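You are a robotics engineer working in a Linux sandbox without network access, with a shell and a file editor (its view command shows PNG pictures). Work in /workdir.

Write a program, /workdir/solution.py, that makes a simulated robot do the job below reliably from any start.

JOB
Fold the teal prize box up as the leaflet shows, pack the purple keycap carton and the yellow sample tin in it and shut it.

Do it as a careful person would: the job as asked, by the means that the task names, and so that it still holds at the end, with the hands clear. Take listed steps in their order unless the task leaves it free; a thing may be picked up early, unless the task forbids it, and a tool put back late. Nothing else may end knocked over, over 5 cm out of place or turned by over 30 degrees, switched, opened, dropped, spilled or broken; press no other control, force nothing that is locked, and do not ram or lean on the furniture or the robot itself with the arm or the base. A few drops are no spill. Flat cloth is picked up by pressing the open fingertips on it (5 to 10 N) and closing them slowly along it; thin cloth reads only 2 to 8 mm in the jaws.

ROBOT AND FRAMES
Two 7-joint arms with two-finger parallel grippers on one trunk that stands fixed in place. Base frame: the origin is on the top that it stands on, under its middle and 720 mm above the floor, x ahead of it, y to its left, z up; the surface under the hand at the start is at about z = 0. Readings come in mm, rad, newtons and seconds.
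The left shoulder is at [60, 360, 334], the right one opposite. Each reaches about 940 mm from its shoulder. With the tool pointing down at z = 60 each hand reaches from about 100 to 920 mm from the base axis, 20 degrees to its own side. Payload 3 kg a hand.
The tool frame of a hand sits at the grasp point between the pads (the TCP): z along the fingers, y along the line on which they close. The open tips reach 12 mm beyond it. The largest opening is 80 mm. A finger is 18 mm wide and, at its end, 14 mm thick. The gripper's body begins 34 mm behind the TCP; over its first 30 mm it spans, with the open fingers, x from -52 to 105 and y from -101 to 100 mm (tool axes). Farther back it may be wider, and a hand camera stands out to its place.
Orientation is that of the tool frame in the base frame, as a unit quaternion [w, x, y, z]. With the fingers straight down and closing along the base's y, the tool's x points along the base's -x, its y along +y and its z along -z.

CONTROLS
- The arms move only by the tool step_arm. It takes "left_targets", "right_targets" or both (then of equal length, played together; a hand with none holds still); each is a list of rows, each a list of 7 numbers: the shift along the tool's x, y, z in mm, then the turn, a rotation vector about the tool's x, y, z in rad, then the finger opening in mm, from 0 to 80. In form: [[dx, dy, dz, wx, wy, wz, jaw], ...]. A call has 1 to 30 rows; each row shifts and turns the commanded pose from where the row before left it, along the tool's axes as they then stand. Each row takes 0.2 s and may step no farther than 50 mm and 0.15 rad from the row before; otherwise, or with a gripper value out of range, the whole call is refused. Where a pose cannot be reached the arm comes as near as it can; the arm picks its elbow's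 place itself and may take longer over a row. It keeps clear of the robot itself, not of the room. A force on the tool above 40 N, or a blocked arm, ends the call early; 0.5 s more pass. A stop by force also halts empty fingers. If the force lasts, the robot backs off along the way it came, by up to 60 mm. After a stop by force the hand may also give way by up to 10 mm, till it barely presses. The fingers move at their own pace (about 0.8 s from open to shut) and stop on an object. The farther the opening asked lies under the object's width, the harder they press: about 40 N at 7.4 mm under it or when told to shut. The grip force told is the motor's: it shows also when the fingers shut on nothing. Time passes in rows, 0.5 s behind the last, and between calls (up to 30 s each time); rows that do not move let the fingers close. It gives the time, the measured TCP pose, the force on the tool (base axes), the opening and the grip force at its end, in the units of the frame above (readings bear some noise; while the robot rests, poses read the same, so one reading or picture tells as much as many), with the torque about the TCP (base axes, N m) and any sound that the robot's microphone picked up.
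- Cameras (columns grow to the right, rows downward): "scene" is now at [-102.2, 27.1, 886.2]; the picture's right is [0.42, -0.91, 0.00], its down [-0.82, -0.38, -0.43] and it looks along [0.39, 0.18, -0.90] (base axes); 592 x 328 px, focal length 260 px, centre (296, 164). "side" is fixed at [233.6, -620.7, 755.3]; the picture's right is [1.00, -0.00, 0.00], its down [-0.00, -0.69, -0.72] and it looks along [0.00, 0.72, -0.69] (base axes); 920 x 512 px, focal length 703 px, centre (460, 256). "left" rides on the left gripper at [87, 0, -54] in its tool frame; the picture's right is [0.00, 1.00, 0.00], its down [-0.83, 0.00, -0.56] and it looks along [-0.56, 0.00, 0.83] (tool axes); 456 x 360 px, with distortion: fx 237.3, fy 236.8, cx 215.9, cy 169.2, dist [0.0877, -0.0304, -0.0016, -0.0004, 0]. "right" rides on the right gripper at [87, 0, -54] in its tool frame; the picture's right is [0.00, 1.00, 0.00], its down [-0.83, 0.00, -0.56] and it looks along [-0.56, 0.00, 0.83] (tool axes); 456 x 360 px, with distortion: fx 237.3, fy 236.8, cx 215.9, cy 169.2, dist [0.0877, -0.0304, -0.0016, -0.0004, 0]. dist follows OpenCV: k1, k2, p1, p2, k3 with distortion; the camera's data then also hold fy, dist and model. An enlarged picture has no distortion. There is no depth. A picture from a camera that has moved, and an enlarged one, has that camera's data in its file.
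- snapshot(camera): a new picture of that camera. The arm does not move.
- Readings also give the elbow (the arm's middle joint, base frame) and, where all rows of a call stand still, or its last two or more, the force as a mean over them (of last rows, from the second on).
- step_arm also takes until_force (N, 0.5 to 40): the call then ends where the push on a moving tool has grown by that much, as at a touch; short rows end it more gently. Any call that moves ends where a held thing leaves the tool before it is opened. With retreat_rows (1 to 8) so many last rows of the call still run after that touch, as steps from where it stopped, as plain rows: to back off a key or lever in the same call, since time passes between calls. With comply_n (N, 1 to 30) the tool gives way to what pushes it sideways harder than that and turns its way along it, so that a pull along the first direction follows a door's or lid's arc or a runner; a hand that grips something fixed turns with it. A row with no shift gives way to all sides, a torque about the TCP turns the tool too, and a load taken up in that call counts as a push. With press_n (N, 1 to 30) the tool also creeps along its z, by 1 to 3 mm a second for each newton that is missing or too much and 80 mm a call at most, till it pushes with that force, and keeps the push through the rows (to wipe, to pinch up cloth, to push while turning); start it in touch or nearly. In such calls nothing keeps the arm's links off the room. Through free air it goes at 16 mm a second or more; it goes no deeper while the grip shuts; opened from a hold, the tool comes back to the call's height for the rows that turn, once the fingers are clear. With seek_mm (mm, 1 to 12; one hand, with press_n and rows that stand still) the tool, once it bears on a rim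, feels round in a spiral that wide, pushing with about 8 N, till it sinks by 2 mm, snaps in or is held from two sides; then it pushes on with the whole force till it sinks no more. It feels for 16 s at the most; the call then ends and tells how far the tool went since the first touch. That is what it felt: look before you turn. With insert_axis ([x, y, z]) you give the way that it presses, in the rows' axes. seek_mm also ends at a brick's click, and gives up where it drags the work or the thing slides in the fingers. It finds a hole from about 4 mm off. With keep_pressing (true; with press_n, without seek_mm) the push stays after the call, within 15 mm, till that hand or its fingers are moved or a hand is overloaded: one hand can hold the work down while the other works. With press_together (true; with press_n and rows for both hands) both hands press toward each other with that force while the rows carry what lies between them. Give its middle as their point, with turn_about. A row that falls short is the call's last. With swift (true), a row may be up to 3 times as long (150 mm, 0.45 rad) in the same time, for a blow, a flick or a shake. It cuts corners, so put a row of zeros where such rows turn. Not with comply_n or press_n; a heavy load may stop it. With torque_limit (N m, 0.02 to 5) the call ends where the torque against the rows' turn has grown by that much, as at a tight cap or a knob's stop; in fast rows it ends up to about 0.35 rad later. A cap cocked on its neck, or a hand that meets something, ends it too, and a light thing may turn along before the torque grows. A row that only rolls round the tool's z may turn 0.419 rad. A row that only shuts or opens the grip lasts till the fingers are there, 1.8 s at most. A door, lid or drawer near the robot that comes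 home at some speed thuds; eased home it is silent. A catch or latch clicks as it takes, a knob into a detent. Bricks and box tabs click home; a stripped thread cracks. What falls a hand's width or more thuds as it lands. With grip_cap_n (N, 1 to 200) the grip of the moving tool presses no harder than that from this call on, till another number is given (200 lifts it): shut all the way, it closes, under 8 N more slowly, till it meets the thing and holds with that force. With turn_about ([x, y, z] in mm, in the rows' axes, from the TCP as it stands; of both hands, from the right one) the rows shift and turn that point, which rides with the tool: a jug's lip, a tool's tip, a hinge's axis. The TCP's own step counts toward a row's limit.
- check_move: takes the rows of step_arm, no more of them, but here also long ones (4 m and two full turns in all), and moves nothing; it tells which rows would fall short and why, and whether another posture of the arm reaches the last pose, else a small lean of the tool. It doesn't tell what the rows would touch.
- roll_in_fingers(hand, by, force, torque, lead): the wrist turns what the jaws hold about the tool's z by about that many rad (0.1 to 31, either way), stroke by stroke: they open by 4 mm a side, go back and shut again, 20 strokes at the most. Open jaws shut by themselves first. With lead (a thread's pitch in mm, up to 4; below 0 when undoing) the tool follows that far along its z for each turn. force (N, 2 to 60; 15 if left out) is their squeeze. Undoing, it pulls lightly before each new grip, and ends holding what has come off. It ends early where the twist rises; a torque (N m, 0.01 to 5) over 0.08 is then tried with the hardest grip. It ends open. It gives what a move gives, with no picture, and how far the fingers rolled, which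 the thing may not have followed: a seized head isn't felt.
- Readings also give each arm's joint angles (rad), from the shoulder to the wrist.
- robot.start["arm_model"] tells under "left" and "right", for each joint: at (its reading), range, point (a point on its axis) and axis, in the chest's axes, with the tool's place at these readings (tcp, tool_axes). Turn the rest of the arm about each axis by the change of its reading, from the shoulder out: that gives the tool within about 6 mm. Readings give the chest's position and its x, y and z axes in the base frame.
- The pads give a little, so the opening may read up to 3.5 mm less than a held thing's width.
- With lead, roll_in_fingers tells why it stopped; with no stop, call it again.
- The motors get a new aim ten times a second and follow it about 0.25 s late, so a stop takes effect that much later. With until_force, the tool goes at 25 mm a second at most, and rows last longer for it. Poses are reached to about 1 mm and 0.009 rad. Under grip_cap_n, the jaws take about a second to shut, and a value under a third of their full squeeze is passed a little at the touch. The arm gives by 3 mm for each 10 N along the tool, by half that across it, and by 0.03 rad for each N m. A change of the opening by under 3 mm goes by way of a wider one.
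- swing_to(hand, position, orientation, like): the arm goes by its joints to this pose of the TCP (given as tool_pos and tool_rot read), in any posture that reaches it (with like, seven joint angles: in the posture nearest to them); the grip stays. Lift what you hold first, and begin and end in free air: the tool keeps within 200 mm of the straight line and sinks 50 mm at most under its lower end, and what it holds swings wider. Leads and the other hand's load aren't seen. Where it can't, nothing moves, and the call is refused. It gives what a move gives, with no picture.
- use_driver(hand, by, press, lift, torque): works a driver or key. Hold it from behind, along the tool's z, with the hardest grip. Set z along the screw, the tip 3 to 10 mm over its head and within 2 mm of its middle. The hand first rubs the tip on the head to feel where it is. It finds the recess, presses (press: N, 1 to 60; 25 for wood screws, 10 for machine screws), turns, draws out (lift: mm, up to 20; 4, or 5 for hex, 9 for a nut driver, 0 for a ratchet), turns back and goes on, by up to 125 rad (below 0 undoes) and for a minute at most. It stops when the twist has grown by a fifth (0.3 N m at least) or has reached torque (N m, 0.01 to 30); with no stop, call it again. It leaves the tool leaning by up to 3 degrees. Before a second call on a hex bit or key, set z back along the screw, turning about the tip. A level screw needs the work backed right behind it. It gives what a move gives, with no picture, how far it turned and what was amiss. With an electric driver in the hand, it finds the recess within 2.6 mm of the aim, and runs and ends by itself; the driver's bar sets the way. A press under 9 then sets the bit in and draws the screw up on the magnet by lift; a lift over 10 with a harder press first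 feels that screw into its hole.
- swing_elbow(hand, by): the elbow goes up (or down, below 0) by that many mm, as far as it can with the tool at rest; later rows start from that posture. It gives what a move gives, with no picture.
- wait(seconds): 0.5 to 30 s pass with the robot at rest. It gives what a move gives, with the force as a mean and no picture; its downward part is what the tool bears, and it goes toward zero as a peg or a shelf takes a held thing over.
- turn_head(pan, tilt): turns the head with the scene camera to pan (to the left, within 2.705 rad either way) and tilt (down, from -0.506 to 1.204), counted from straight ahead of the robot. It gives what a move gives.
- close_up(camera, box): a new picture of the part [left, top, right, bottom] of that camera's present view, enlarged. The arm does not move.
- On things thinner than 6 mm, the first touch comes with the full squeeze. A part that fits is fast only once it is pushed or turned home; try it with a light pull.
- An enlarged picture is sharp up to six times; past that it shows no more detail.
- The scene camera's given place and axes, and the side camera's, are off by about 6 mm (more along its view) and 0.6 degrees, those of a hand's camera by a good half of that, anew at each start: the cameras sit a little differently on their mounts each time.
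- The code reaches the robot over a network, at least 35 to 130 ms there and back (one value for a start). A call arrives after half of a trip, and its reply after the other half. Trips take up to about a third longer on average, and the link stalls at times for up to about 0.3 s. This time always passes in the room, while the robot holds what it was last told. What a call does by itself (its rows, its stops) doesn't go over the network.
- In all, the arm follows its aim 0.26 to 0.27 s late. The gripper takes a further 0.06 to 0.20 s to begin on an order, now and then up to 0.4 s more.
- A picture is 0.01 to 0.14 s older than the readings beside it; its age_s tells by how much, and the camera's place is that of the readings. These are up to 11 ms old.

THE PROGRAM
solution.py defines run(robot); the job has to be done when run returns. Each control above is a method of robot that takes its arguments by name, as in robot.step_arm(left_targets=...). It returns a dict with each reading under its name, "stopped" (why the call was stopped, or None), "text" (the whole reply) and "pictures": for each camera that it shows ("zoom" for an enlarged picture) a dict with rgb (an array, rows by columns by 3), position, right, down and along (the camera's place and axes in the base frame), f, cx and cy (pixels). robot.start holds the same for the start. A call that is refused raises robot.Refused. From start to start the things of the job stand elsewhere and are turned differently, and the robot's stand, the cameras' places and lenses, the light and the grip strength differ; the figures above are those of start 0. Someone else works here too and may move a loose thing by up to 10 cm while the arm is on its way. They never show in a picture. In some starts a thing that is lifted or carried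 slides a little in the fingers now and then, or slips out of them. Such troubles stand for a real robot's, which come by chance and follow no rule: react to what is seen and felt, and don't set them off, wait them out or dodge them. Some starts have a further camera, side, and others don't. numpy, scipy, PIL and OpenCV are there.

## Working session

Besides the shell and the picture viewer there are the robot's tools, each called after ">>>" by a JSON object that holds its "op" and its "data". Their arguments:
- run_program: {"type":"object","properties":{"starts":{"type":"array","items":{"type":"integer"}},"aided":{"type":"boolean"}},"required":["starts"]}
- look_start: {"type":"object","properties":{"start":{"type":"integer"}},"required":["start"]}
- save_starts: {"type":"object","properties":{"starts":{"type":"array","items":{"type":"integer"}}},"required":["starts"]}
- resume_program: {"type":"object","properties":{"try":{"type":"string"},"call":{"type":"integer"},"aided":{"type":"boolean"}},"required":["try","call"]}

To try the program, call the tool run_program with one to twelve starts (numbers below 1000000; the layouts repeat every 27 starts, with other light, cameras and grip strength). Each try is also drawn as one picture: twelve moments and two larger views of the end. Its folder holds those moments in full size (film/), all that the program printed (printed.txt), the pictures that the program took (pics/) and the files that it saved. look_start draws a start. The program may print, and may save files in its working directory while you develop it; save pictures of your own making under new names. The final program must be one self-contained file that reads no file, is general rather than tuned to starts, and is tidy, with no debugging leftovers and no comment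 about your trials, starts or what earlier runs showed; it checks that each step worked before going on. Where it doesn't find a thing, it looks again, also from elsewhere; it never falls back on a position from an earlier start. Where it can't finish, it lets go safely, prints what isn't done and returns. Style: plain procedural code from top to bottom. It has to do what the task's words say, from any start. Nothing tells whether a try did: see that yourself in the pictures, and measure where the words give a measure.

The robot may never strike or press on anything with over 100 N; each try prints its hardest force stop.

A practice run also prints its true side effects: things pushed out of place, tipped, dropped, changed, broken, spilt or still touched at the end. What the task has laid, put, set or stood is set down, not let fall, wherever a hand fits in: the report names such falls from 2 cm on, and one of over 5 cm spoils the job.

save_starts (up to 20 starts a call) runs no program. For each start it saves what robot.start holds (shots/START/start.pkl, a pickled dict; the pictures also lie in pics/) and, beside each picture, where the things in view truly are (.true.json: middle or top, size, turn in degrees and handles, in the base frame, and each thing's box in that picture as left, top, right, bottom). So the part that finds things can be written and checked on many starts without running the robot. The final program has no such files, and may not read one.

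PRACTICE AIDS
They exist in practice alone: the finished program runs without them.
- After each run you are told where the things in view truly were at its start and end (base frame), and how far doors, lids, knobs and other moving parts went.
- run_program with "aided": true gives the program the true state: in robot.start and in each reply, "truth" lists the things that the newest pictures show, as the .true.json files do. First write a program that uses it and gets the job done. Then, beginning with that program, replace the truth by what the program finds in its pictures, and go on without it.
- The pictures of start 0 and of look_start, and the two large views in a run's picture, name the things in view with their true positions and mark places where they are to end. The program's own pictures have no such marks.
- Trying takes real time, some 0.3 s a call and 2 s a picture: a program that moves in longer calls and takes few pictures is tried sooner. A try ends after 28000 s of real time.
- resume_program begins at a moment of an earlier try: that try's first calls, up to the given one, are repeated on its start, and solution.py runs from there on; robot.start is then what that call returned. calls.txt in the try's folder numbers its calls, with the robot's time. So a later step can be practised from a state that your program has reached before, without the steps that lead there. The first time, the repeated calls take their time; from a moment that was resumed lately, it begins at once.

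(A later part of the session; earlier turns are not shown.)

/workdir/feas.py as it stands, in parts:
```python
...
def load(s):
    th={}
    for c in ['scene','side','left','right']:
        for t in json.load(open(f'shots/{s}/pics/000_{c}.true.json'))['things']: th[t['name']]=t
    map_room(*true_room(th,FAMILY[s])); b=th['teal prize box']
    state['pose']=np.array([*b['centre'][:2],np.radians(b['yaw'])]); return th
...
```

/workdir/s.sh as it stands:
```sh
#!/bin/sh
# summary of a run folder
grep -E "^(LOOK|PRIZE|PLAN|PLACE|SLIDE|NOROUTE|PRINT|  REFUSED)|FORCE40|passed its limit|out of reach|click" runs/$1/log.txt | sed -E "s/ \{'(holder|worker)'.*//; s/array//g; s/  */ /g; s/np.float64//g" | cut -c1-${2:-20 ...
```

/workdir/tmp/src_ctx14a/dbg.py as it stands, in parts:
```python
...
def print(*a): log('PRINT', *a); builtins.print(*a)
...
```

```bash
cd /workdir; grep -n -E "PLAN (purple|yellow)" -A16 tmp/fake/log25.txt | cut -c1-220 | head -90; python3 - <<'E'
import pickle
r=pickle.load(open('/workdir/tmp/rooms.pkl','rb'))
for s in (25,7,16,8,12): print(s, r[s]['prizes'])
E
```

```text
545:PLAN purple keycap carton 22 t 909.1000000000319 [ 162.2 -176.7  -29.7] {'worker': ('left', array([0., 0., 0.]), array([ 0. , -0.7,  0.7]), array([ 0. , -0.7, -0.7]))}
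546-NOROUTE left [[-1.15, -0.3, 0.0, 2.2, 0.0, 1.25, -0.5], [0.57, -0.58, 1.7, 2.9, 0.44, 1.07, -0.66], [-1.15, -0.3, 0.0, 2.2, 0.0, 1.25, -0.5]]
547-NOROUTE left [[-1.15, -0.3, 0.0, 2.2, 0.0, 1.25, -0.5], [0.57, -0.58, 1.7, 2.9, 0.44, 1.07, -0.66], [-1.15, -0.3, 0.0, 2.2, 0.0, 1.25, -0.5]]
548-NOROUTE left [[-1.15, -0.3, 0.0, 2.2, 0.0, 1.25, -0.5], [0.57, -0.58, 1.7, 2.9, 0.44, 1.07, -0.66], [-1.15, -0.3, 0.0, 2.2, 0.0, 1.25, -0.5]]
549-purple keycap carton: the arms have no free way
550-  t910 l [-400.3  874.8  406.5] e [0. 0. 0.] F [0. 0. 0.] j 48  
551:PLAN purple keycap carton 24 t 910.100000000032 [ 157.8 -176.6  -29.3] {'worker': ('left', array([0., 0., 0.]), array([ 0. , -0.7,  0.7]), array([ 0. , -0.7, -0.7]))}
552-  t913 l swing dq 0.00 e [0. 0. 0.] 
553-  t915 l swing dq 0.00 e [0. 0. 0.] 
554-  t918 l swing dq 0.00 e [0. 0. 0.] 
555-  t920 l swing dq 0.00 e [0. 0. 0.] 
556-  t923 l swing dq 0.00 e [0. 0. 0.] 
557-  t923 l [-296.   249.4   89.7] e [ 0. -0. -0.] F [0. 0. 0.] j 80.0  
558-  t924 l [-296.   249.4   62.7] e [-0.  0.  0.] F [0. 0. 0.] j 80.0  
559-  t926 l [-296.   249.4   42.7] e [-0.  0.  0.] F [0. 0. 0.] j 80.0  
560-  t931 l [-296.   249.4   21.5] e [0. 0. 0.] F [0. 0. 0.] j 80.0 STOP  
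561-  t932 l [-296.   249.4   27.5] e [-0.  0. -0.] F [0. 0. 0.] j 80.0  
562-  t933 l [-296.   249.4   27.5] e [-0.  0. -0.] F [0. 0. 0.] j 48  
563-    > gripped  
564-EVENT prize -13 left [0.46, -0.55, 1.81, 2.89, 0.43, 1.01, -0.64] 19
565-EVENT prize -13 left [0.56, -0.54, 1.69, 2.9, 0.4, 1.06, -0.63] 19
566-  t934 l [-296.   249.4   89.7] e [ 0. -0. -0.] F [0. 0. 0.] j 48  
567-EVENT prize -13 left [0.56, -0.54, 1.69, 2.9, 0.4, 1.06, -0.63] 19
--
587:PLAN purple keycap carton 13 t 965.8000000000359 [ 159.8 -177.8  -28. ] {'worker': ('left', array([0., 0., 0.]), array([0., 1., 0.]), array([ 0.,  0., -1.]))}
588-  t968 l swing dq 0.00 e [0. 0. 0.] 
589-  t971 l swing dq 0.00 e [0. 0. 0.] 
590-  t972 l [224.8   3.9  87.2] e [ 0. -0. -0.] F [0. 0. 0.] j 70.0  
591-  t973 l [224.8   3.9  60.2] e [-0.  0.  0.] F [0. 0. 0.] j 70.0  
592-  t974 l [224.8   3.9  40.2] e [-0.  0.  0.] F [0. 0. 0.] j 70.0  
593-  t979 l [224.8   3.9  19. ] e [0. 0. 0.] F [0. 0. 0.] j 70.0 STOP  
594-  t980 l [224.8   3.9  25. ] e [-0.  0.  0.] F [0. 0. 0.] j 70.0  
595-  t981 l [224.8   3.9  25. ] e [-0.  0.  0.] F [0. 0. 0.] j 48  
596-    > gripped  
597-  t982 l [224.8   3.9  87.2] e [-0.  0.  0.] F [0. 0. 0.] j 48  
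598-  t985 l swing dq 0.00 e [0. 0. 0.] 
599-  t987 l swing dq 0.00 e [0. 0. 0.] 
600-  t988 l [-32.   -0.  126.2] e [ 0. -0. -0.] F [0. 0. 0.] j 48  
601-  t989 l [-32.    0.   91.2] e [-0.  0.  0.] F [0. 0. 0.] j 48  
602-  t991 l [-32.    0.   47.2] e [-0.  0.  0.] F [0. 0. 0.] j 48  
603-  t996 l [-32.    0.   25.6] e [0. 0. 0.] F [0. 0. 0.] j 48 STOP  
--
626:PLAN yellow sample tin 22 t 1026.300000000041 [240.1 -96.  -29.9] {'worker': ('right', array([0., 0., 0.]), array([0., 1., 0.]), array([ 0.,  0., -1.]))}
627-  t1029 r swing dq 0.00 e [0. 0. 0.] 
628-  t1031 r swing dq 0.00 e [0. 0. 0.] 
629-  t1034 r swing dq 0.00 e [0. 0. 0.] 
630-  t1035 r [-253.4  163.6   87.2] e [-0.  0. -0.] F [0. 0. 0.] j 70.0  
631-  t1036 r [-253.4  163.6   60.2] e [ 0. -0.  0.] F [0. 0. 0.] j 70.0  
632-  t1037 r [-253.4  163.6   40.2] e [ 0. -0.  0.] F [0. 0. 0.] j 70.0  
633-  t1042 r [-253.4  163.6   19. ] e [0. 0. 0.] F [0. 0. 0.] j 70.0 STOP  
634-  t1043 r [-253.4  163.6   25. ] e [ 0. -0. -0.] F [0. 0. 0.] j 70.0  
635-  t1044 r [-253.4  163.6   25. ] e [ 0. -0. -0.] F [0. 0. 0.] j 48  
636-    > gripped  
637-  t1045 r [-253.4  163.6   87.2] e [ 0. -0. -0.] F [0. 0. 0.] j 48  
638-  t1048 r swing dq 0.00 e [0. 0. 0.] 
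639-  t1050 r swing dq 0.00 e [0. 0. 0.] 
640-  t1053 r swing dq 0.00 e [0. 0. 0.] 
641-  t1055 r swing dq 0.00 e [0. 0. 0.] 
642-  t1056 r [ 34.5  26.  126.2] e [ 0.  0. -0.] F [0. 0. 0.] j 48  
25 {'purple keycap carton': array([ 34.75      , 217.        ,   2.85361333]), 'yellow sample tin': array([109.25      , 197.        ,   2.85361333])}
7 {'purple keycap carton': array([ 34.5       , 123.        ,   1.96349541]), 'yellow sample tin': array([  3.        , 201.5       ,   1.91113553])}
16 {'purple keycap carton': array([146.       , 149.25     ,   1.6231562]), 'yellow sample tin': array([140.        , 230.        ,   1.63624617])}
8 {'purple keycap carton': array([ 6.25000000e+00,  1.82500000e+02, -1.57079633e-01]), 'yellow sample tin': array([ 8.62500000e+01,  1.75500000e+02, -7.85398163e-02])}
12 {'purple keycap carton': array([ 33.        , 186.25      ,   0.37960911]), 'yellow sample tin': array([104.75      , 212.25      ,   0.28797933])}
```

>>> {"op": "run_program", "data": {"starts": [39,52,43,29,50,32], "aided": true}}

```text
start 39: the program ran to its end; ended at 1479 s after 764 calls; force stops 0; side effects: none; picture: runs/082_start39/film.png
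truly, at the start (base frame, mm): teal prize box middle [190.0, -155.0, 2.0], turned -60.0 degrees; purple keycap carton middle [29.0, 187.0, 16.0], turned 18.0 degrees; teal prize box inside top [192.0, -154.0, 3.0], turned -60.0 degrees; yellow sample tin middle [107.0, 211.0, 16.0], turned 18.0 degrees; leaflet middle [648.0, -129.0, 133.0], turned -90.0 degrees; teal prize box right lid wing middle [420.0, -145.0, 2.0], turned to 0.0 degrees (shut 90.0, open 0.0); teal prize box lid flap middle [446.0, -9.0, 2.0], turned to -0.0 degrees (shut 90.0, open 0.0); orange t-shirt middle [358.0, 368.0, 28.0]; teal t-shirt middle [606.0, -589.0, 28.0]; teal prize box right back ear middle [337.0, -205.0, 2.0], turned to 0.0 degrees (shut 90.0, open 0.0); teal prize box left lid wing middle [316.0, 38.0, 2.0], turned to 0.0 degrees (shut 90.0, open 0.0); teal prize box lid middle [365.0, -55.0, 2.0], turned to 0.0 degrees (shut 90.0, open 0.0)
truly, at the end (base frame, mm): teal prize box middle [401.0, -39.0, 2.0], turned -180.0 degrees; purple keycap carton middle [440.0, -41.0, 12.0], turned -177.0 degrees; teal prize box inside top [401.0, -41.0, 3.0], turned -180.0 degrees; yellow sample tin middle [366.0, -41.0, 12.0], turned 2.0 degrees; folded purple t-shirt middle [370.0, -581.0, 31.0], turned -89.0 degrees
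truly, parts that move: teal prize box right lid wing turns from 90 (shut) to 0 (open) degrees: 0 at the start, 0 to 159.9 on the way, 93.8 at the end; teal prize box lid flap turns from 90 (shut) to 0 (open) degrees: -0 at the start, -0 to 104.3 on the way, 83.9 at the end; teal prize box right back ear turns from 90 (shut) to 0 (open) degrees: 0 at the start, -19.1 to 145 on the way, 89.5 at the end; teal prize box left lid wing turns from 90 (shut) to 0 (open) degrees: 0 at the start, 0 to 160.5 on the way, 94.4 at the end; teal prize box lid turns from 90 (shut) to 0 (open) degrees: 0 at the start, -1.8 to 94.9 on the way, 94.9 at the end; teal prize box back wall turns from 90 (shut) to 0 (open) degrees: 0 at the start, -1.6 to 90.5 on the way, 87.8 at the end; teal prize box right side turns from 90 (shut) to 0 (open) degrees: -0 at the start, -0 to 143.1 on the way, 89.7 at the end; teal prize box left back ear turns from 90 (shut) to 0 (open) degrees: 0 at the start, -22.9 to 143.8 on the way, 89.5 at the end
yellow sample tin: the yellow sample tin slipped out of the fingers
The box is folded, packed and shut.

start 52: the program ran to its end; ended at 1724 s after 907 calls; force stops 1, the hardest at 40 N; side effects: none; picture: runs/082_start52/film.png
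truly, at the start (base frame, mm): teal prize box middle [176.0, -132.0, 2.0], turned -109.0 degrees; purple keycap carton middle [32.0, 220.0, 16.0], turned -16.0 degrees; teal prize box inside top [178.0, -133.0, 3.0], turned -109.0 degrees; yellow sample tin middle [111.0, 197.0, 16.0], turned -16.0 degrees; leaflet middle [622.0, -111.0, 133.0], turned -93.0 degrees; teal prize box lid flap middle [455.0, -227.0, 2.0], turned to -0.0 degrees (shut 90.0, open 0.0); orange t-shirt middle [358.0, 369.0, 28.0]; teal prize box lid middle [367.0, -197.0, 2.0], turned to 0.0 degrees (shut 90.0, open 0.0); teal prize box left lid wing middle [404.0, -98.0, 2.0], turned to 0.0 degrees (shut 90.0, open 0.0); teal prize box right lid wing middle [336.0, -298.0, 2.0], turned to 0.0 degrees (shut 90.0, open 0.0); teal t-shirt middle [606.0, -589.0, 28.0]
truly, at the end (base frame, mm): teal prize box middle [384.0, -23.0, 2.0], turned -180.0 degrees; purple keycap carton middle [421.0, -15.0, 12.0], turned 5.0 degrees; teal prize box inside top [384.0, -25.0, 3.0], turned -180.0 degrees; yellow sample tin middle [348.0, -24.0, 12.0], turned 1.0 degrees; folded purple t-shirt middle [371.0, -581.0, 31.0], turned -89.0 degrees
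truly, parts that move: teal prize box lid flap turns from 90 (shut) to 0 (open) degrees: -0 at the start, -0 to 101.2 on the way, 83.5 at the end; teal prize box lid turns from 90 (shut) to 0 (open) degrees: 0 at the start, -1.3 to 94.9 on the way, 94.9 at the end; teal prize box left lid wing turns from 90 (shut) to 0 (open) degrees: 0 at the start, -0.1 to 160.4 on the way, 94.6 at the end; teal prize box right lid wing turns from 90 (shut) to 0 (open) degrees: 0 at the start, 0 to 164.2 on the way, 96.6 at the end; teal prize box left back ear turns from 90 (shut) to 0 (open) degrees: 0 at the start, -10.8 to 144.6 on the way, 89.5 at the end; teal prize box back wall turns from 90 (shut) to 0 (open) degrees: 0 at the start, -1.8 to 90.5 on the way, 87.8 at the end; teal prize box left side turns from 90 (shut) to 0 (open) degrees: -0 at the start, -0 to 139.9 on the way, 89.7 at the end; teal prize box right back ear turns from 90 (shut) to 0 (open) degrees: 0 at the start, -17.6 to 145.7 on the way, 89.5 at the end
right side: the right hand felt nothing where it should have
right side: the right hand was stopped, fell short or lost its hold
The box is folded, packed and shut.

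start 43: the program crashed; ended at 2173 s after 1179 calls; force stops 8, the hardest at 50 N; side effects: none; picture: runs/082_start43/film.png
truly, at the start (base frame, mm): teal prize box middle [211.0, -172.0, 2.0], turned 151.0 degrees; purple keycap carton middle [149.0, 150.0, 16.0], turned 94.0 degrees; teal prize box inside top [210.0, -174.0, 3.0], turned 151.0 degrees; yellow sample tin middle [144.0, 232.0, 16.0], turned 94.0 degrees; leaflet middle [600.0, -290.0, 133.0], turned -82.0 degrees; teal prize box left side middle [312.0, -229.0, 2.0], turned to -0.0 degrees (shut 90.0, open 0.0); orange t-shirt middle [358.0, 269.0, 28.0]; teal prize box left front ear middle [362.0, -140.0, 2.0], turned to -0.0 degrees (shut 90.0, open 0.0); teal prize box left back ear middle [262.0, -319.0, 2.0], turned to 0.0 degrees (shut 90.0, open 0.0); teal t-shirt middle [606.0, -689.0, 28.0]; teal prize box left lid wing middle [202.0, -402.0, 2.0], turned to 0.0 degrees (shut 90.0, open 0.0); folded purple t-shirt middle [371.0, -681.0, 31.0], turned -89.0 degrees; folded purple t-shirt middle [364.0, -676.0, 10.0], turned -91.0 degrees; teal prize box front wall middle [262.0, -82.0, 2.0], turned to -0.0 degrees (shut 90.0, open 0.0); teal prize box back wall middle [160.0, -262.0, 2.0], turned to 0.0 degrees (shut 90.0, open 0.0)
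truly, at the end (base frame, mm): teal prize box middle [349.0, -310.0, 2.0], turned 5.0 degrees; purple keycap carton middle [311.0, -303.0, 12.0], turned -174.0 degrees; teal prize box inside top [349.0, -308.0, 3.0], turned 5.0 degrees; yellow sample tin middle [384.0, -307.0, 12.0], turned -174.0 degrees; folded purple t-shirt middle [371.0, -681.0, 31.0], turned -89.0 degrees; folded purple t-shirt middle [364.0, -676.0, 10.0], turned -91.0 degrees
truly, parts that move: teal prize box left side turns from 90 (shut) to 0 (open) degrees: -0 at the start, -0 to 139.1 on the way, 89.7 at the end; teal prize box left front ear turns from 90 (shut) to 0 (open) degrees: -0 at the start, -9.3 to 142.5 on the way, 89.6 at the end; teal prize box left back ear turns from 90 (shut) to 0 (open) degrees: 0 at the start, -9.2 to 145.1 on the way, 87 at the end; teal prize box left lid wing turns from 90 (shut) to 0 (open) degrees: 0 at the start, 0 to 157.1 on the way, 91.9 at the end; teal prize box front wall turns from 90 (shut) to 0 (open) degrees: -0 at the start, -0.2 to 90.6 on the way, 89.5 at the end; teal prize box back wall turns from 90 (shut) to 0 (open) degrees: 0 at the start, -1.6 to 90.5 on the way, 50.6 at the end; teal prize box wall top turns from 90 (shut) to 0 (open) degrees: 0 at the start, -0.6 to 98.1 on the way, 94.3 at the end; teal prize box lid turns from 90 (shut) to 0 (open) degrees: 0 at the start, -1 to 77.1 on the way, 45.7 at the end
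yellow sample tin: the right hand was stopped, fell short or lost its hold
yellow sample tin: the left hand did not get hold of the yellow sample tin
yellow sample tin: the yellow sample tin slipped out of the fingers
lid: the right hand was stopped, fell short or lost its hold
lid: the right hand was stopped, fell short or lost its hold
lid: the right hand was stopped, fell short or lost its hold
sliding the box: the left hand did not get hold of the card
lid: the right hand was stopped, fell short or lost its hold
sliding the box: the left hand did not get hold of the card
sliding the box: the left hand was stopped, fell short or lost its hold
sliding the box: the left hand did not get hold of the card
sliding the box: the left hand did not get hold of the card
sliding the box: the left hand did not get hold of the card
sliding the box: the left hand did not get hold of the card
sliding the box: the left hand did not get hold of the card
sliding the box: the left hand did not get hold of the card
sliding the box: the left hand did not get hold of the card
sliding the box: the left hand did not get hold of the card
sliding the box: the left hand did not get hold of the card
sliding the box: the left hand did not get hold of the card
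sliding the box: the left hand did not get hold of the card
sliding the box: the left hand did not get hold of the card
sliding the box: the left hand did not get hold of the card
Traceback (most recent call last):
  File "solution.py", line 2081, in run
    do_job()
    ~~~~~~^^
  File "solution.py", line 2050, in do_job
    return work_through()
  File "solution.py", line 2035, in work_through
    slide(way_to(goal, pose_graph(state['bends'])[1]))
          ~~~~~~^^^^^^^^^^^^^^^^^^^^^^^^^^^^^^^^^^^^^
  File "solution.py", line 1461, in way_to
    while goal < len(before):
          ^^^^^^^^^^^^^^^^^^
TypeError: '<' not supported between instances of 'NoneType' and 'int'

start 29: the program ran to its end; ended at 1543 s after 802 calls; force stops 1, the hardest at 40 N; side effects: none; picture: runs/082_start29/film.png
truly, at the start (base frame, mm): teal prize box middle [318.0, 150.0, 2.0], turned 156.0 degrees; purple keycap carton middle [545.0, -109.0, 16.0], turned 114.0 degrees; teal prize box inside top [317.0, 148.0, 3.0], turned 156.0 degrees; yellow sample tin middle [511.0, -34.0, 16.0], turned 114.0 degrees; teal prize box left front ear middle [465.0, 197.0, 2.0], turned to -0.0 degrees (shut 90.0, open 0.0); teal prize box inner wall middle [383.0, 298.0, 2.0], turned to -0.0 degrees (shut 90.0, open 0.0); teal prize box wall top middle [371.0, 271.0, 2.0], turned to -0.0 degrees (shut 90.0, open 0.0); teal prize box front wall middle [359.0, 244.0, 2.0], turned to -0.0 degrees (shut 90.0, open 0.0); orange t-shirt middle [432.0, -301.0, 28.0]; teal prize box left side middle [424.0, 103.0, 2.0], turned to -0.0 degrees (shut 90.0, open 0.0); teal prize box right front ear middle [253.0, 290.0, 2.0], turned to -0.0 degrees (shut 90.0, open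 0.0); prizes board middle [539.0, -68.0, 4.0], turned 114.0 degrees; teal prize box left back ear middle [382.0, 9.0, 2.0], turned to 0.0 degrees (shut 90.0, open 0.0); teal prize box right side middle [211.0, 197.0, 2.0], turned to -0.0 degrees (shut 90.0, open 0.0)
truly, at the end (base frame, mm): teal prize box middle [279.0, 304.0, 2.0], turned -20.0 degrees; purple keycap carton middle [252.0, 327.0, 12.0], turned 160.0 degrees; teal prize box inside top [280.0, 305.0, 3.0], turned -20.0 degrees; yellow sample tin middle [314.0, 299.0, 12.0], turned 161.0 degrees
truly, parts that move: teal prize box left front ear turns from 90 (shut) to 0 (open) degrees: -0 at the start, -11.4 to 142.9 on the way, 89.6 at the end; teal prize box inner wall turns from 90 (shut) to 0 (open) degrees: -0 at the start, -0 to 108.1 on the way, 90.9 at the end; teal prize box wall top turns from 90 (shut) to 0 (open) degrees: -0 at the start, -0.7 to 97.9 on the way, 88.4 at the end; teal prize box front wall turns from 90 (shut) to 0 (open) degrees: -0 at the start, -0.1 to 90.6 on the way, 89.5 at the end; teal prize box left side turns from 90 (shut) to 0 (open) degrees: -0 at the start, -0 to 140.1 on the way, 89.7 at the end; teal prize box right front ear turns from 90 (shut) to 0 (open) degrees: -0 at the start, -14.9 to 144.4 on the way, 89.6 at the end; teal prize box left back ear turns from 90 (shut) to 0 (open) degrees: 0 at the start, -11.3 to 145.8 on the way, 89.5 at the end; teal prize box right side turns from 90 (shut) to 0 (open) degrees: -0 at the start, -0 to 141.8 on the way, 89.7 at the end
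The box is folded, packed and shut.

start 50: the program ran to its end; ended at 1443 s after 770 calls; force stops 0; side effects: none; picture: runs/082_start50/film.png
truly, at the start (base frame, mm): teal prize box middle [121.0, 161.0, 2.0], turned -83.0 degrees; purple keycap carton middle [94.0, 625.0, 16.0], turned -34.0 degrees; teal prize box inside top [122.0, 161.0, 3.0], turned -83.0 degrees; yellow sample tin middle [162.0, 579.0, 16.0], turned -34.0 degrees; leaflet middle [648.0, 267.0, 133.0], turned -90.0 degrees; prizes board middle [121.0, 593.0, 4.0], turned -34.0 degrees; teal prize box lid flap middle [413.0, 195.0, 2.0], turned to -0.0 degrees (shut 90.0, open 0.0); teal prize box right lid wing middle [336.0, 80.0, 2.0], turned to 0.0 degrees (shut 90.0, open 0.0); teal prize box lid middle [321.0, 184.0, 2.0], turned to -0.0 degrees (shut 90.0, open 0.0); orange t-shirt middle [358.0, 668.0, 28.0]; teal prize box right back ear middle [236.0, 57.0, 2.0], turned to 0.0 degrees (shut 90.0, open 0.0); teal prize box left lid wing middle [312.0, 289.0, 2.0], turned to 0.0 degrees (shut 90.0, open 0.0); teal prize box back wall middle [223.0, 173.0, 2.0], turned to -0.0 degrees (shut 90.0, open 0.0)
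truly, at the end (base frame, mm): teal prize box middle [420.0, 256.0, 2.0], turned 180.0 degrees; teal prize box inside top [420.0, 254.0, 3.0], turned 180.0 degrees; orange t-shirt middle [358.0, 668.0, 28.0]
truly, parts that move: teal prize box lid flap turns from 90 (shut) to 0 (open) degrees: -0 at the start, -0 to 102.2 on the way, 83.6 at the end; teal prize box right lid wing turns from 90 (shut) to 0 (open) degrees: 0 at the start, 0 to 162.1 on the way, 95.4 at the end; teal prize box lid turns from 90 (shut) to 0 (open) degrees: -0 at the start, -2 to 94.7 on the way, 94.7 at the end; teal prize box right back ear turns from 90 (shut) to 0 (open) degrees: 0 at the start, -17 to 144.5 on the way, 89.5 at the end; teal prize box left lid wing turns from 90 (shut) to 0 (open) degrees: 0 at the start, 0 to 160.3 on the way, 94.4 at the end; teal prize box back wall turns from 90 (shut) to 0 (open) degrees: -0 at the start, -1.6 to 90.5 on the way, 87.8 at the end; teal prize box left back ear turns from 90 (shut) to 0 (open) degrees: 0 at the start, -13.7 to 145.3 on the way, 89.5 at the end; teal prize box right side turns from 90 (shut) to 0 (open) degrees: -0 at the start, -0 to 142.3 on the way, 89.7 at the end
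inner wall: the right hand was stopped, fell short or lost its hold
The box is folded, packed and shut.

start 32: the program ran to its end; ended at 1455 s after 771 calls; force stops 1, the hardest at 40 N; side effects: none; picture: runs/082_start32/film.png
truly, at the start (base frame, mm): teal prize box middle [57.0, -174.0, 2.0], turned -91.0 degrees; purple keycap carton middle [52.0, 176.0, 16.0], turned 4.0 degrees; teal prize box inside top [59.0, -174.0, 3.0], turned -91.0 degrees; yellow sample tin middle [134.0, 181.0, 16.0], turned 4.0 degrees; leaflet middle [588.0, -118.0, 133.0], turned -93.0 degrees; teal t-shirt middle [556.0, -639.0, 28.0]; teal prize box left lid wing middle [263.0, -72.0, 2.0], turned to 0.0 degrees (shut 90.0, open 0.0); teal prize box lid flap middle [352.0, -179.0, 2.0], turned to -0.0 degrees (shut 90.0, open 0.0); folded purple t-shirt middle [321.0, -631.0, 31.0], turned -89.0 degrees; folded purple t-shirt middle [314.0, -626.0, 10.0], turned -91.0 degrees; teal prize box lid middle [258.0, -177.0, 2.0], turned to -0.0 degrees (shut 90.0, open 0.0); orange t-shirt middle [308.0, 319.0, 28.0]; teal prize box left back ear middle [161.0, -60.0, 2.0], turned to 0.0 degrees (shut 90.0, open 0.0); teal prize box right lid wing middle [260.0, -282.0, 2.0], turned to 0.0 degrees (shut 90.0, open 0.0); teal prize box back wall middle [160.0, -176.0, 2.0], turned to -0.0 degrees (shut 90.0, open 0.0)
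truly, at the end (base frame, mm): teal prize box middle [361.0, -238.0, 2.0], turned 0.0 degrees; purple keycap carton middle [324.0, -237.0, 12.0], turned 1.0 degrees; teal prize box inside top [361.0, -236.0, 3.0], turned 0.0 degrees; yellow sample tin middle [396.0, -242.0, 12.0], turned -1.0 degrees; folded purple t-shirt middle [321.0, -631.0, 31.0], turned -89.0 degrees; folded purple t-shirt middle [314.0, -626.0, 10.0], turned -91.0 degrees
truly, parts that move: teal prize box left lid wing turns from 90 (shut) to 0 (open) degrees: 0 at the start, -0.1 to 160.3 on the way, 93.9 at the end; teal prize box lid flap turns from 90 (shut) to 0 (open) degrees: -0 at the start, -0 to 103.1 on the way, 84.1 at the end; teal prize box lid turns from 90 (shut) to 0 (open) degrees: -0 at the start, -1.8 to 94.9 on the way, 94.8 at the end; teal prize box left back ear turns from 90 (shut) to 0 (open) degrees: 0 at the start, -18.1 to 147.7 on the way, 89.5 at the end; teal prize box right lid wing turns from 90 (shut) to 0 (open) degrees: 0 at the start, 0 to 160.4 on the way, 94.2 at the end; teal prize box back wall turns from 90 (shut) to 0 (open) degrees: -0 at the start, -1.7 to 90.5 on the way, 87.8 at the end; teal prize box left side turns from 90 (shut) to 0 (open) degrees: -0 at the start, -0 to 142.8 on the way, 89.7 at the end; teal prize box right back ear turns from 90 (shut) to 0 (open) degrees: 0 at the start, -12.4 to 146 on the way, 89.5 at the end
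The box is folded, packed and shut.
```

```bash
cd /workdir; ./s.sh 082_start43 170 | sed -n '/PLAN purple/,$p' | head -90
```

```text
PLAN purple keycap carton 22 t 1120.0 [181.3 -79.2 -70.4]
PRIZE 41 purple keycap carton score 0.44 err [ 1.3 7.4 -0.2]
LOOK 42 hover pic 93 share 0.97 len 420 moved [0.4 2.2 0.1] err [ 0.3 1.4 -0.2] 
LOOK 43 park pic 95 share 0.88 len 2380 moved [-0.5 0.8 -0.2] err [ 0.8 1.2 -0.5] 
PLAN yellow sample tin 21 t 1169.9 [182.2 -78.6 -70.5]
PRIZE 44 yellow sample tin score 0.61 err [ 1.1 0.9 -0.3]
LOOK 45 hover pic 97 share 1.00 len 574 moved [-3.6 0.6 0.6] err [-2.6 1.5 0.2] 
PRINT yellow sample tin: the right hand was stopped, fell short or lost its hold
LOOK 46 park pic 99 share 0.86 len 2338 moved [-1.8 -0.7 -0.5] err [-1.7 0.4 -0.8] 
PLAN yellow sample tin 22 t 1211.5 [181.2 -76.7 -70.6]
PRIZE 47 yellow sample tin score 0.67 err [2.1 1.4 0. ]
PRINT yellow sample tin: the left hand did not get hold of the yellow sample tin
LOOK 48 park pic 102 share 0.80 len 1764 moved [ 1.4 -0.2 0.1] err [ 0.2 0.5 -0.6] 
PLAN yellow sample tin 18 t 1249.2 [181.4 -77.6 -70.6]
PRIZE 49 yellow sample tin score 0.56 err [-1.1 -4.2 -0.8]
PRINT yellow sample tin: the yellow sample tin slipped out of the fingers
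LOOK 50 park pic 105 share 0.87 len 2394 moved [ 0.2 -0.1 -0. ] err [-0. 0.4 -0.6] 
PLACE [ 160. -140. -60.] score 25 effort 88 room 27 free 2462 good 337
SLIDE left right side 5 [ 160. -140. -60.]
LOOK 51 hover pic 106 share 0.98 len 756 moved [-6.7 0.5 -0.5] err [-6.8 1.1 -1.1] 
LOOK 52 park pic 107 share 0.98 len 1722 moved [ 0.8 -1.4 -0.6] err [ 0.4 -0.1 -0.6] 
PLAN yellow sample tin 16 t 1310.8 [ 159.5 -140.9 -60.4]
PRIZE 53 yellow sample tin score 0.58 err [ 0.2 -4.1 0.8]
LOOK 54 hover pic 109 share 1.00 len 210 moved [0.4 5.2 1.9] err [0.6 5.6 1.5] 
LOOK 55 park pic 111 share 0.97 len 2058 moved [ 1.8 -1.5 -0.7] err [-0.2 0.3 -0.6] 
PLACE [ 340. -300. 0.] score 14 effort 349 room 30 free 3544 good 13
SLIDE left left side 11 [ 340. -300. 0.]
LOOK 56 hover pic 112 share 0.98 len 840 moved [5.4 0.4 2.2] err [4.7 1.3 1.9] 
LOOK 57 park pic 113 share 0.96 len 1806 moved [-0.9 0.4 -0.1] err [-0.9 -1.6 -0.1] 
PLAN lid 16 t 1395.3 [ 339.4 -299.7 -0.1]
LOOK 58 hover pic 115 share 0.97 len 2142 moved [0.1 0.5 0.2] err [-0.4 -1.2 0.1] 
 t1453 r [-20.1 -48.5 111.1] e [0. 0. 0.] F [0.3 0.4 2.2] j 55.4 STOP row 3 (right hand): the force on the tool passed its limit 
PRINT lid: the right hand was stopped, fell short or lost its hold
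LOOK 59 park pic 118 share 1.00 len 3752 moved [ 0.3 -0.2 -0.6] err [-0.2 -0.7 -0.5] {'BW': (89, 88, 86.0), 'L': (76, 76, 76.8), 'LF': (85, 85, 90.8)}
LOOK 60 park pic 119 share 0.96 len 6300 moved [ 0.3 -0.4 -0.6] err [-0.2 -0.9 -0.5] {'BW': (89, 88, 86.0), 'L': (76, 76, 76.8), 'LF': (85, 84, 90.8)}
LOOK 61 park pic 126 share 0.92 len 18662 moved [ 0.4 -0.3 -0.5] err [-0.1 -0.8 -0.5] {'BW': (89, 88, 86.0), 'L': (76, 76, 76.8), 'LF': (85, 84, 90.8)}
PLAN lid 20 t 1503.6 [ 339.8 -299.7 -0.3]
LOOK 62 hover pic 128 share 0.97 len 1372 moved [-1. -1.1 -0.1] err [-1.2 -1.8 -0.4] 
 t1557 r [-22.4 -54.9 112.6] e [0. 0. 0.] F [ 0.1 -1.9 0.9] j 55.4 STOP row 3 (left hand): the force on the tool passed its limit a 
 t1560 r [-22.1 -54.3 112.6] e [0. 0. 0.] F [ 0.3 -2.1 4.5] j 55.6 STOP row 2 (right hand): the force on the tool passed its limit 
PRINT lid: the right hand was stopped, fell short or lost its hold
LOOK 63 park pic 131 share 0.99 len 3682 moved [ 1.2 1.1 -0.6] err [-0.5 -1.2 0.1] {'BW': (89, 88, 86.0), 'L': (76, 76, 76.8), 'LF': (85, 85, 90.8)}
LOOK 64 park pic 132 share 0.97 len 6300 moved [ 1.2 0.9 -0.6] err [-0.5 -1.4 0.1] {'BW': (89, 88, 86.0), 'L': (76, 76, 76.8), 'LF': (85, 85, 90.8)}
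LOOK 65 park pic 139 share 0.94 len 18424 moved [ 1.3 1.1 -0.5] err [-0.4 -1.2 0.2] {'BW': (89, 88, 86.0), 'L': (76, 76, 76.8), 'LF': (85, 84, 90.8)}
PLAN lid 13 t 1611.5 [ 340.1 -299.6 -0.7]
LOOK 66 hover pic 141 share 0.97 len 1386 moved [-0.6 -0.6 -0.1] err [-1.4 -2.2 0.3] 
 t1667 r [-21.2 -53.4 111.7] e [0. 0. 0.] F [ 0.5 -0.2 5.9] j 55.3 STOP row 3 (right hand): the force on the tool passed its limit 
PRINT lid: the right hand was stopped, fell short or lost its hold
LOOK 67 park pic 144 share 1.00 len 3570 moved [ 3.6 6.4 -0.5] err [-0.5 -0.5 -0.2] {'BW': (89, 88, 86.0), 'L': (76, 75, 76.8), 'LF': (85, 85, 90.8)}
LOOK 68 park pic 145 share 0.97 len 6118 moved [ 3.6 6.2 -0.5] err [-0.5 -0.7 -0.2] {'BW': (89, 88, 86.0), 'L': (76, 76, 76.8), 'LF': (85, 85, 90.8)}
LOOK 69 park pic 152 share 0.94 len 18270 moved [ 3.7 6.2 -0.5] err [-0.3 -0.7 -0.2] {'BW': (89, 88, 86.0), 'L': (76, 76, 76.8), 'LF': (85, 84, 90.8)}
PLACE [ 360. -280. 10.] score 19 effort 51 room 35 free 10579 good 11
SLIDE left lid flap 3 [ 360. -280. 10.]
LOOK 70 hover pic 153 share 1.00 len 112 moved [ 0.7 0.3 -0.1] err [-1. -2.6 -0.1] 
PRINT sliding the box: the left hand did not get hold of the card
LOOK 71 park pic 154 share 0.98 len 2002 moved [ 0.8 1.1 -0.3] err [-0.7 -1.7 -0.3] 
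PLAN lid 7 t 1742.3 [ 343. -295. -1.2]
LOOK 72 hover pic 156 share 0.94 len 1092 moved [ 1.3 1.6 -0. ] err [ 0.4 -0.4 -0.2] 
 t1792 r [ 3. -55.2 112.7] e [0. 0. 0.] F [ 0.1 -2.1 1. ] j 55.4 STOP row 3 (left hand): the force on the tool passed its limit a 
 t1794 r [ 3. -53.6 113. ] e [0. 0. 0.] F [-1. -1.5 7.3] j 55.4 STOP row 3 (right hand): the force on the tool passed its limit 
PRINT lid: the right hand was stopped, fell short or lost its hold
LOOK 73 park pic 159 share 0.97 len 3654 moved [ 0.1 3.6 -0.9] err [-0.2 1.4 -0.2] {'BW': (89, 88, 86.0), 'L': (76, 76, 76.8), 'LF': (85, 85, 90.8)}
LOOK 74 park pic 160 share 0.86 len 6524 moved [ 0.1 0.6 -0.8] err [-0.2 -1.6 -0. ] {'BW': (89, 88, 86.0), 'L': (76, 76, 76.8), 'LF': (85, 85, 90.8)}
LOOK 75 park pic 167 share 0.92 len 18564 moved [ 0.2 1.2 -0.8] err [-0.1 -1. -0. ] {'BW': (89, 87, 86.0), 'L': (76, 77, 76.8), 'LF': (85, 83, 90.8)}
PLACE [ 360. -280. 10.] score 17 effort 55 room 35 free 10579 good 23
SLIDE left lid flap 3 [ 360. -280. 10.]
LOOK 76 hover pic 168 share 1.00 len 112 moved [-0.8 -0.7 0.2] err [-0.9 -2.2 0.5] 
PRINT sliding the box: the left hand did not get hold of the card
LOOK 77 park pic 169 share 0.98 len 2072 moved [-0.3 -0.2 -0.5] err [-0.6 -1.9 -0.1] 
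PLACE [ 360. -240. 0.] score 17 effort 64 room 15 free 10504 good 84
SLIDE left left side 3 [ 360. -240. 0.]
LOOK 78 hover pic 170 share 0.93 len 1120 moved [4.5 2.6 1.5] err [4. 0.9 1.5] 
 t1881 l [-90.5 41.1 83.5] e [0. 0. 0.] F [0.8 0.9 2.1] j 39.8 STOP row 2 (left hand): the force on the tool passed its limit a 
 t1883 l [-89.5 36.9 82.6] e [0. 0. 0.] F [-0.7 1. 1. ] j 37.8 STOP row 2 (left hand): the force on the tool passed its limit a 
PRINT sliding the box: the left hand was stopped, fell short or lost its hold
LOOK 79 park pic 171 share 0.39 len 1484 moved [-2.8 -6.1 -4.2] err [ -5.2 11.9 -10.5] 
LOOK 80 park pic 171 share 0.53 len 1498 moved [ 2.2 -14.3 5.7] err [-1.1 3.2 -0.5] 
LOOK 81 park pic 171 share 0.91 len 1330 moved [ 3. -20. 5.6] err [-1. -2.5 -0.6] {'BW': (49, 49, 50.0)}
PLACE [540. 60. 110.] score 15 effort 734 room 26 free 8623 good 6
SLIDE left left lid wing 25 [540. 60. 110.]
LOOK 82 hover pic 172 share 0.00 len 0 moved [0. 0. 0.] err [-1. -2.5 -0.6] 
PRINT sliding the box: the left hand did not get hold of the card
LOOK 83 park pic 173 share 0.91 len 1302 moved [-0. -0.1 -0. ] err [-1. -2.6 -0.6] 
PLACE [ 320. -260. 40.] score 20 effort 145 room 45 free 8626 good 10
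SLIDE left left lid wing 5 [ 320. -260. 40.]
LOOK 84 hover pic 174 share 1.00 len 518 moved [3.5 0.8 0.6] err [ 2.5 -1.8 -0.1] 
PRINT sliding the box: the left hand did not get hold of the card
LOOK 85 park pic 175 share 0.90 len 1302 moved [-0.6 0.1 -0.1] err [-0.7 -2.2 -0.6] 
PLACE [ 40. -140. 100.] score 16 effort 1050 room 10 free 8668 good 23
SLIDE left left lid wing 6 [ 300. -200. 50.]
```

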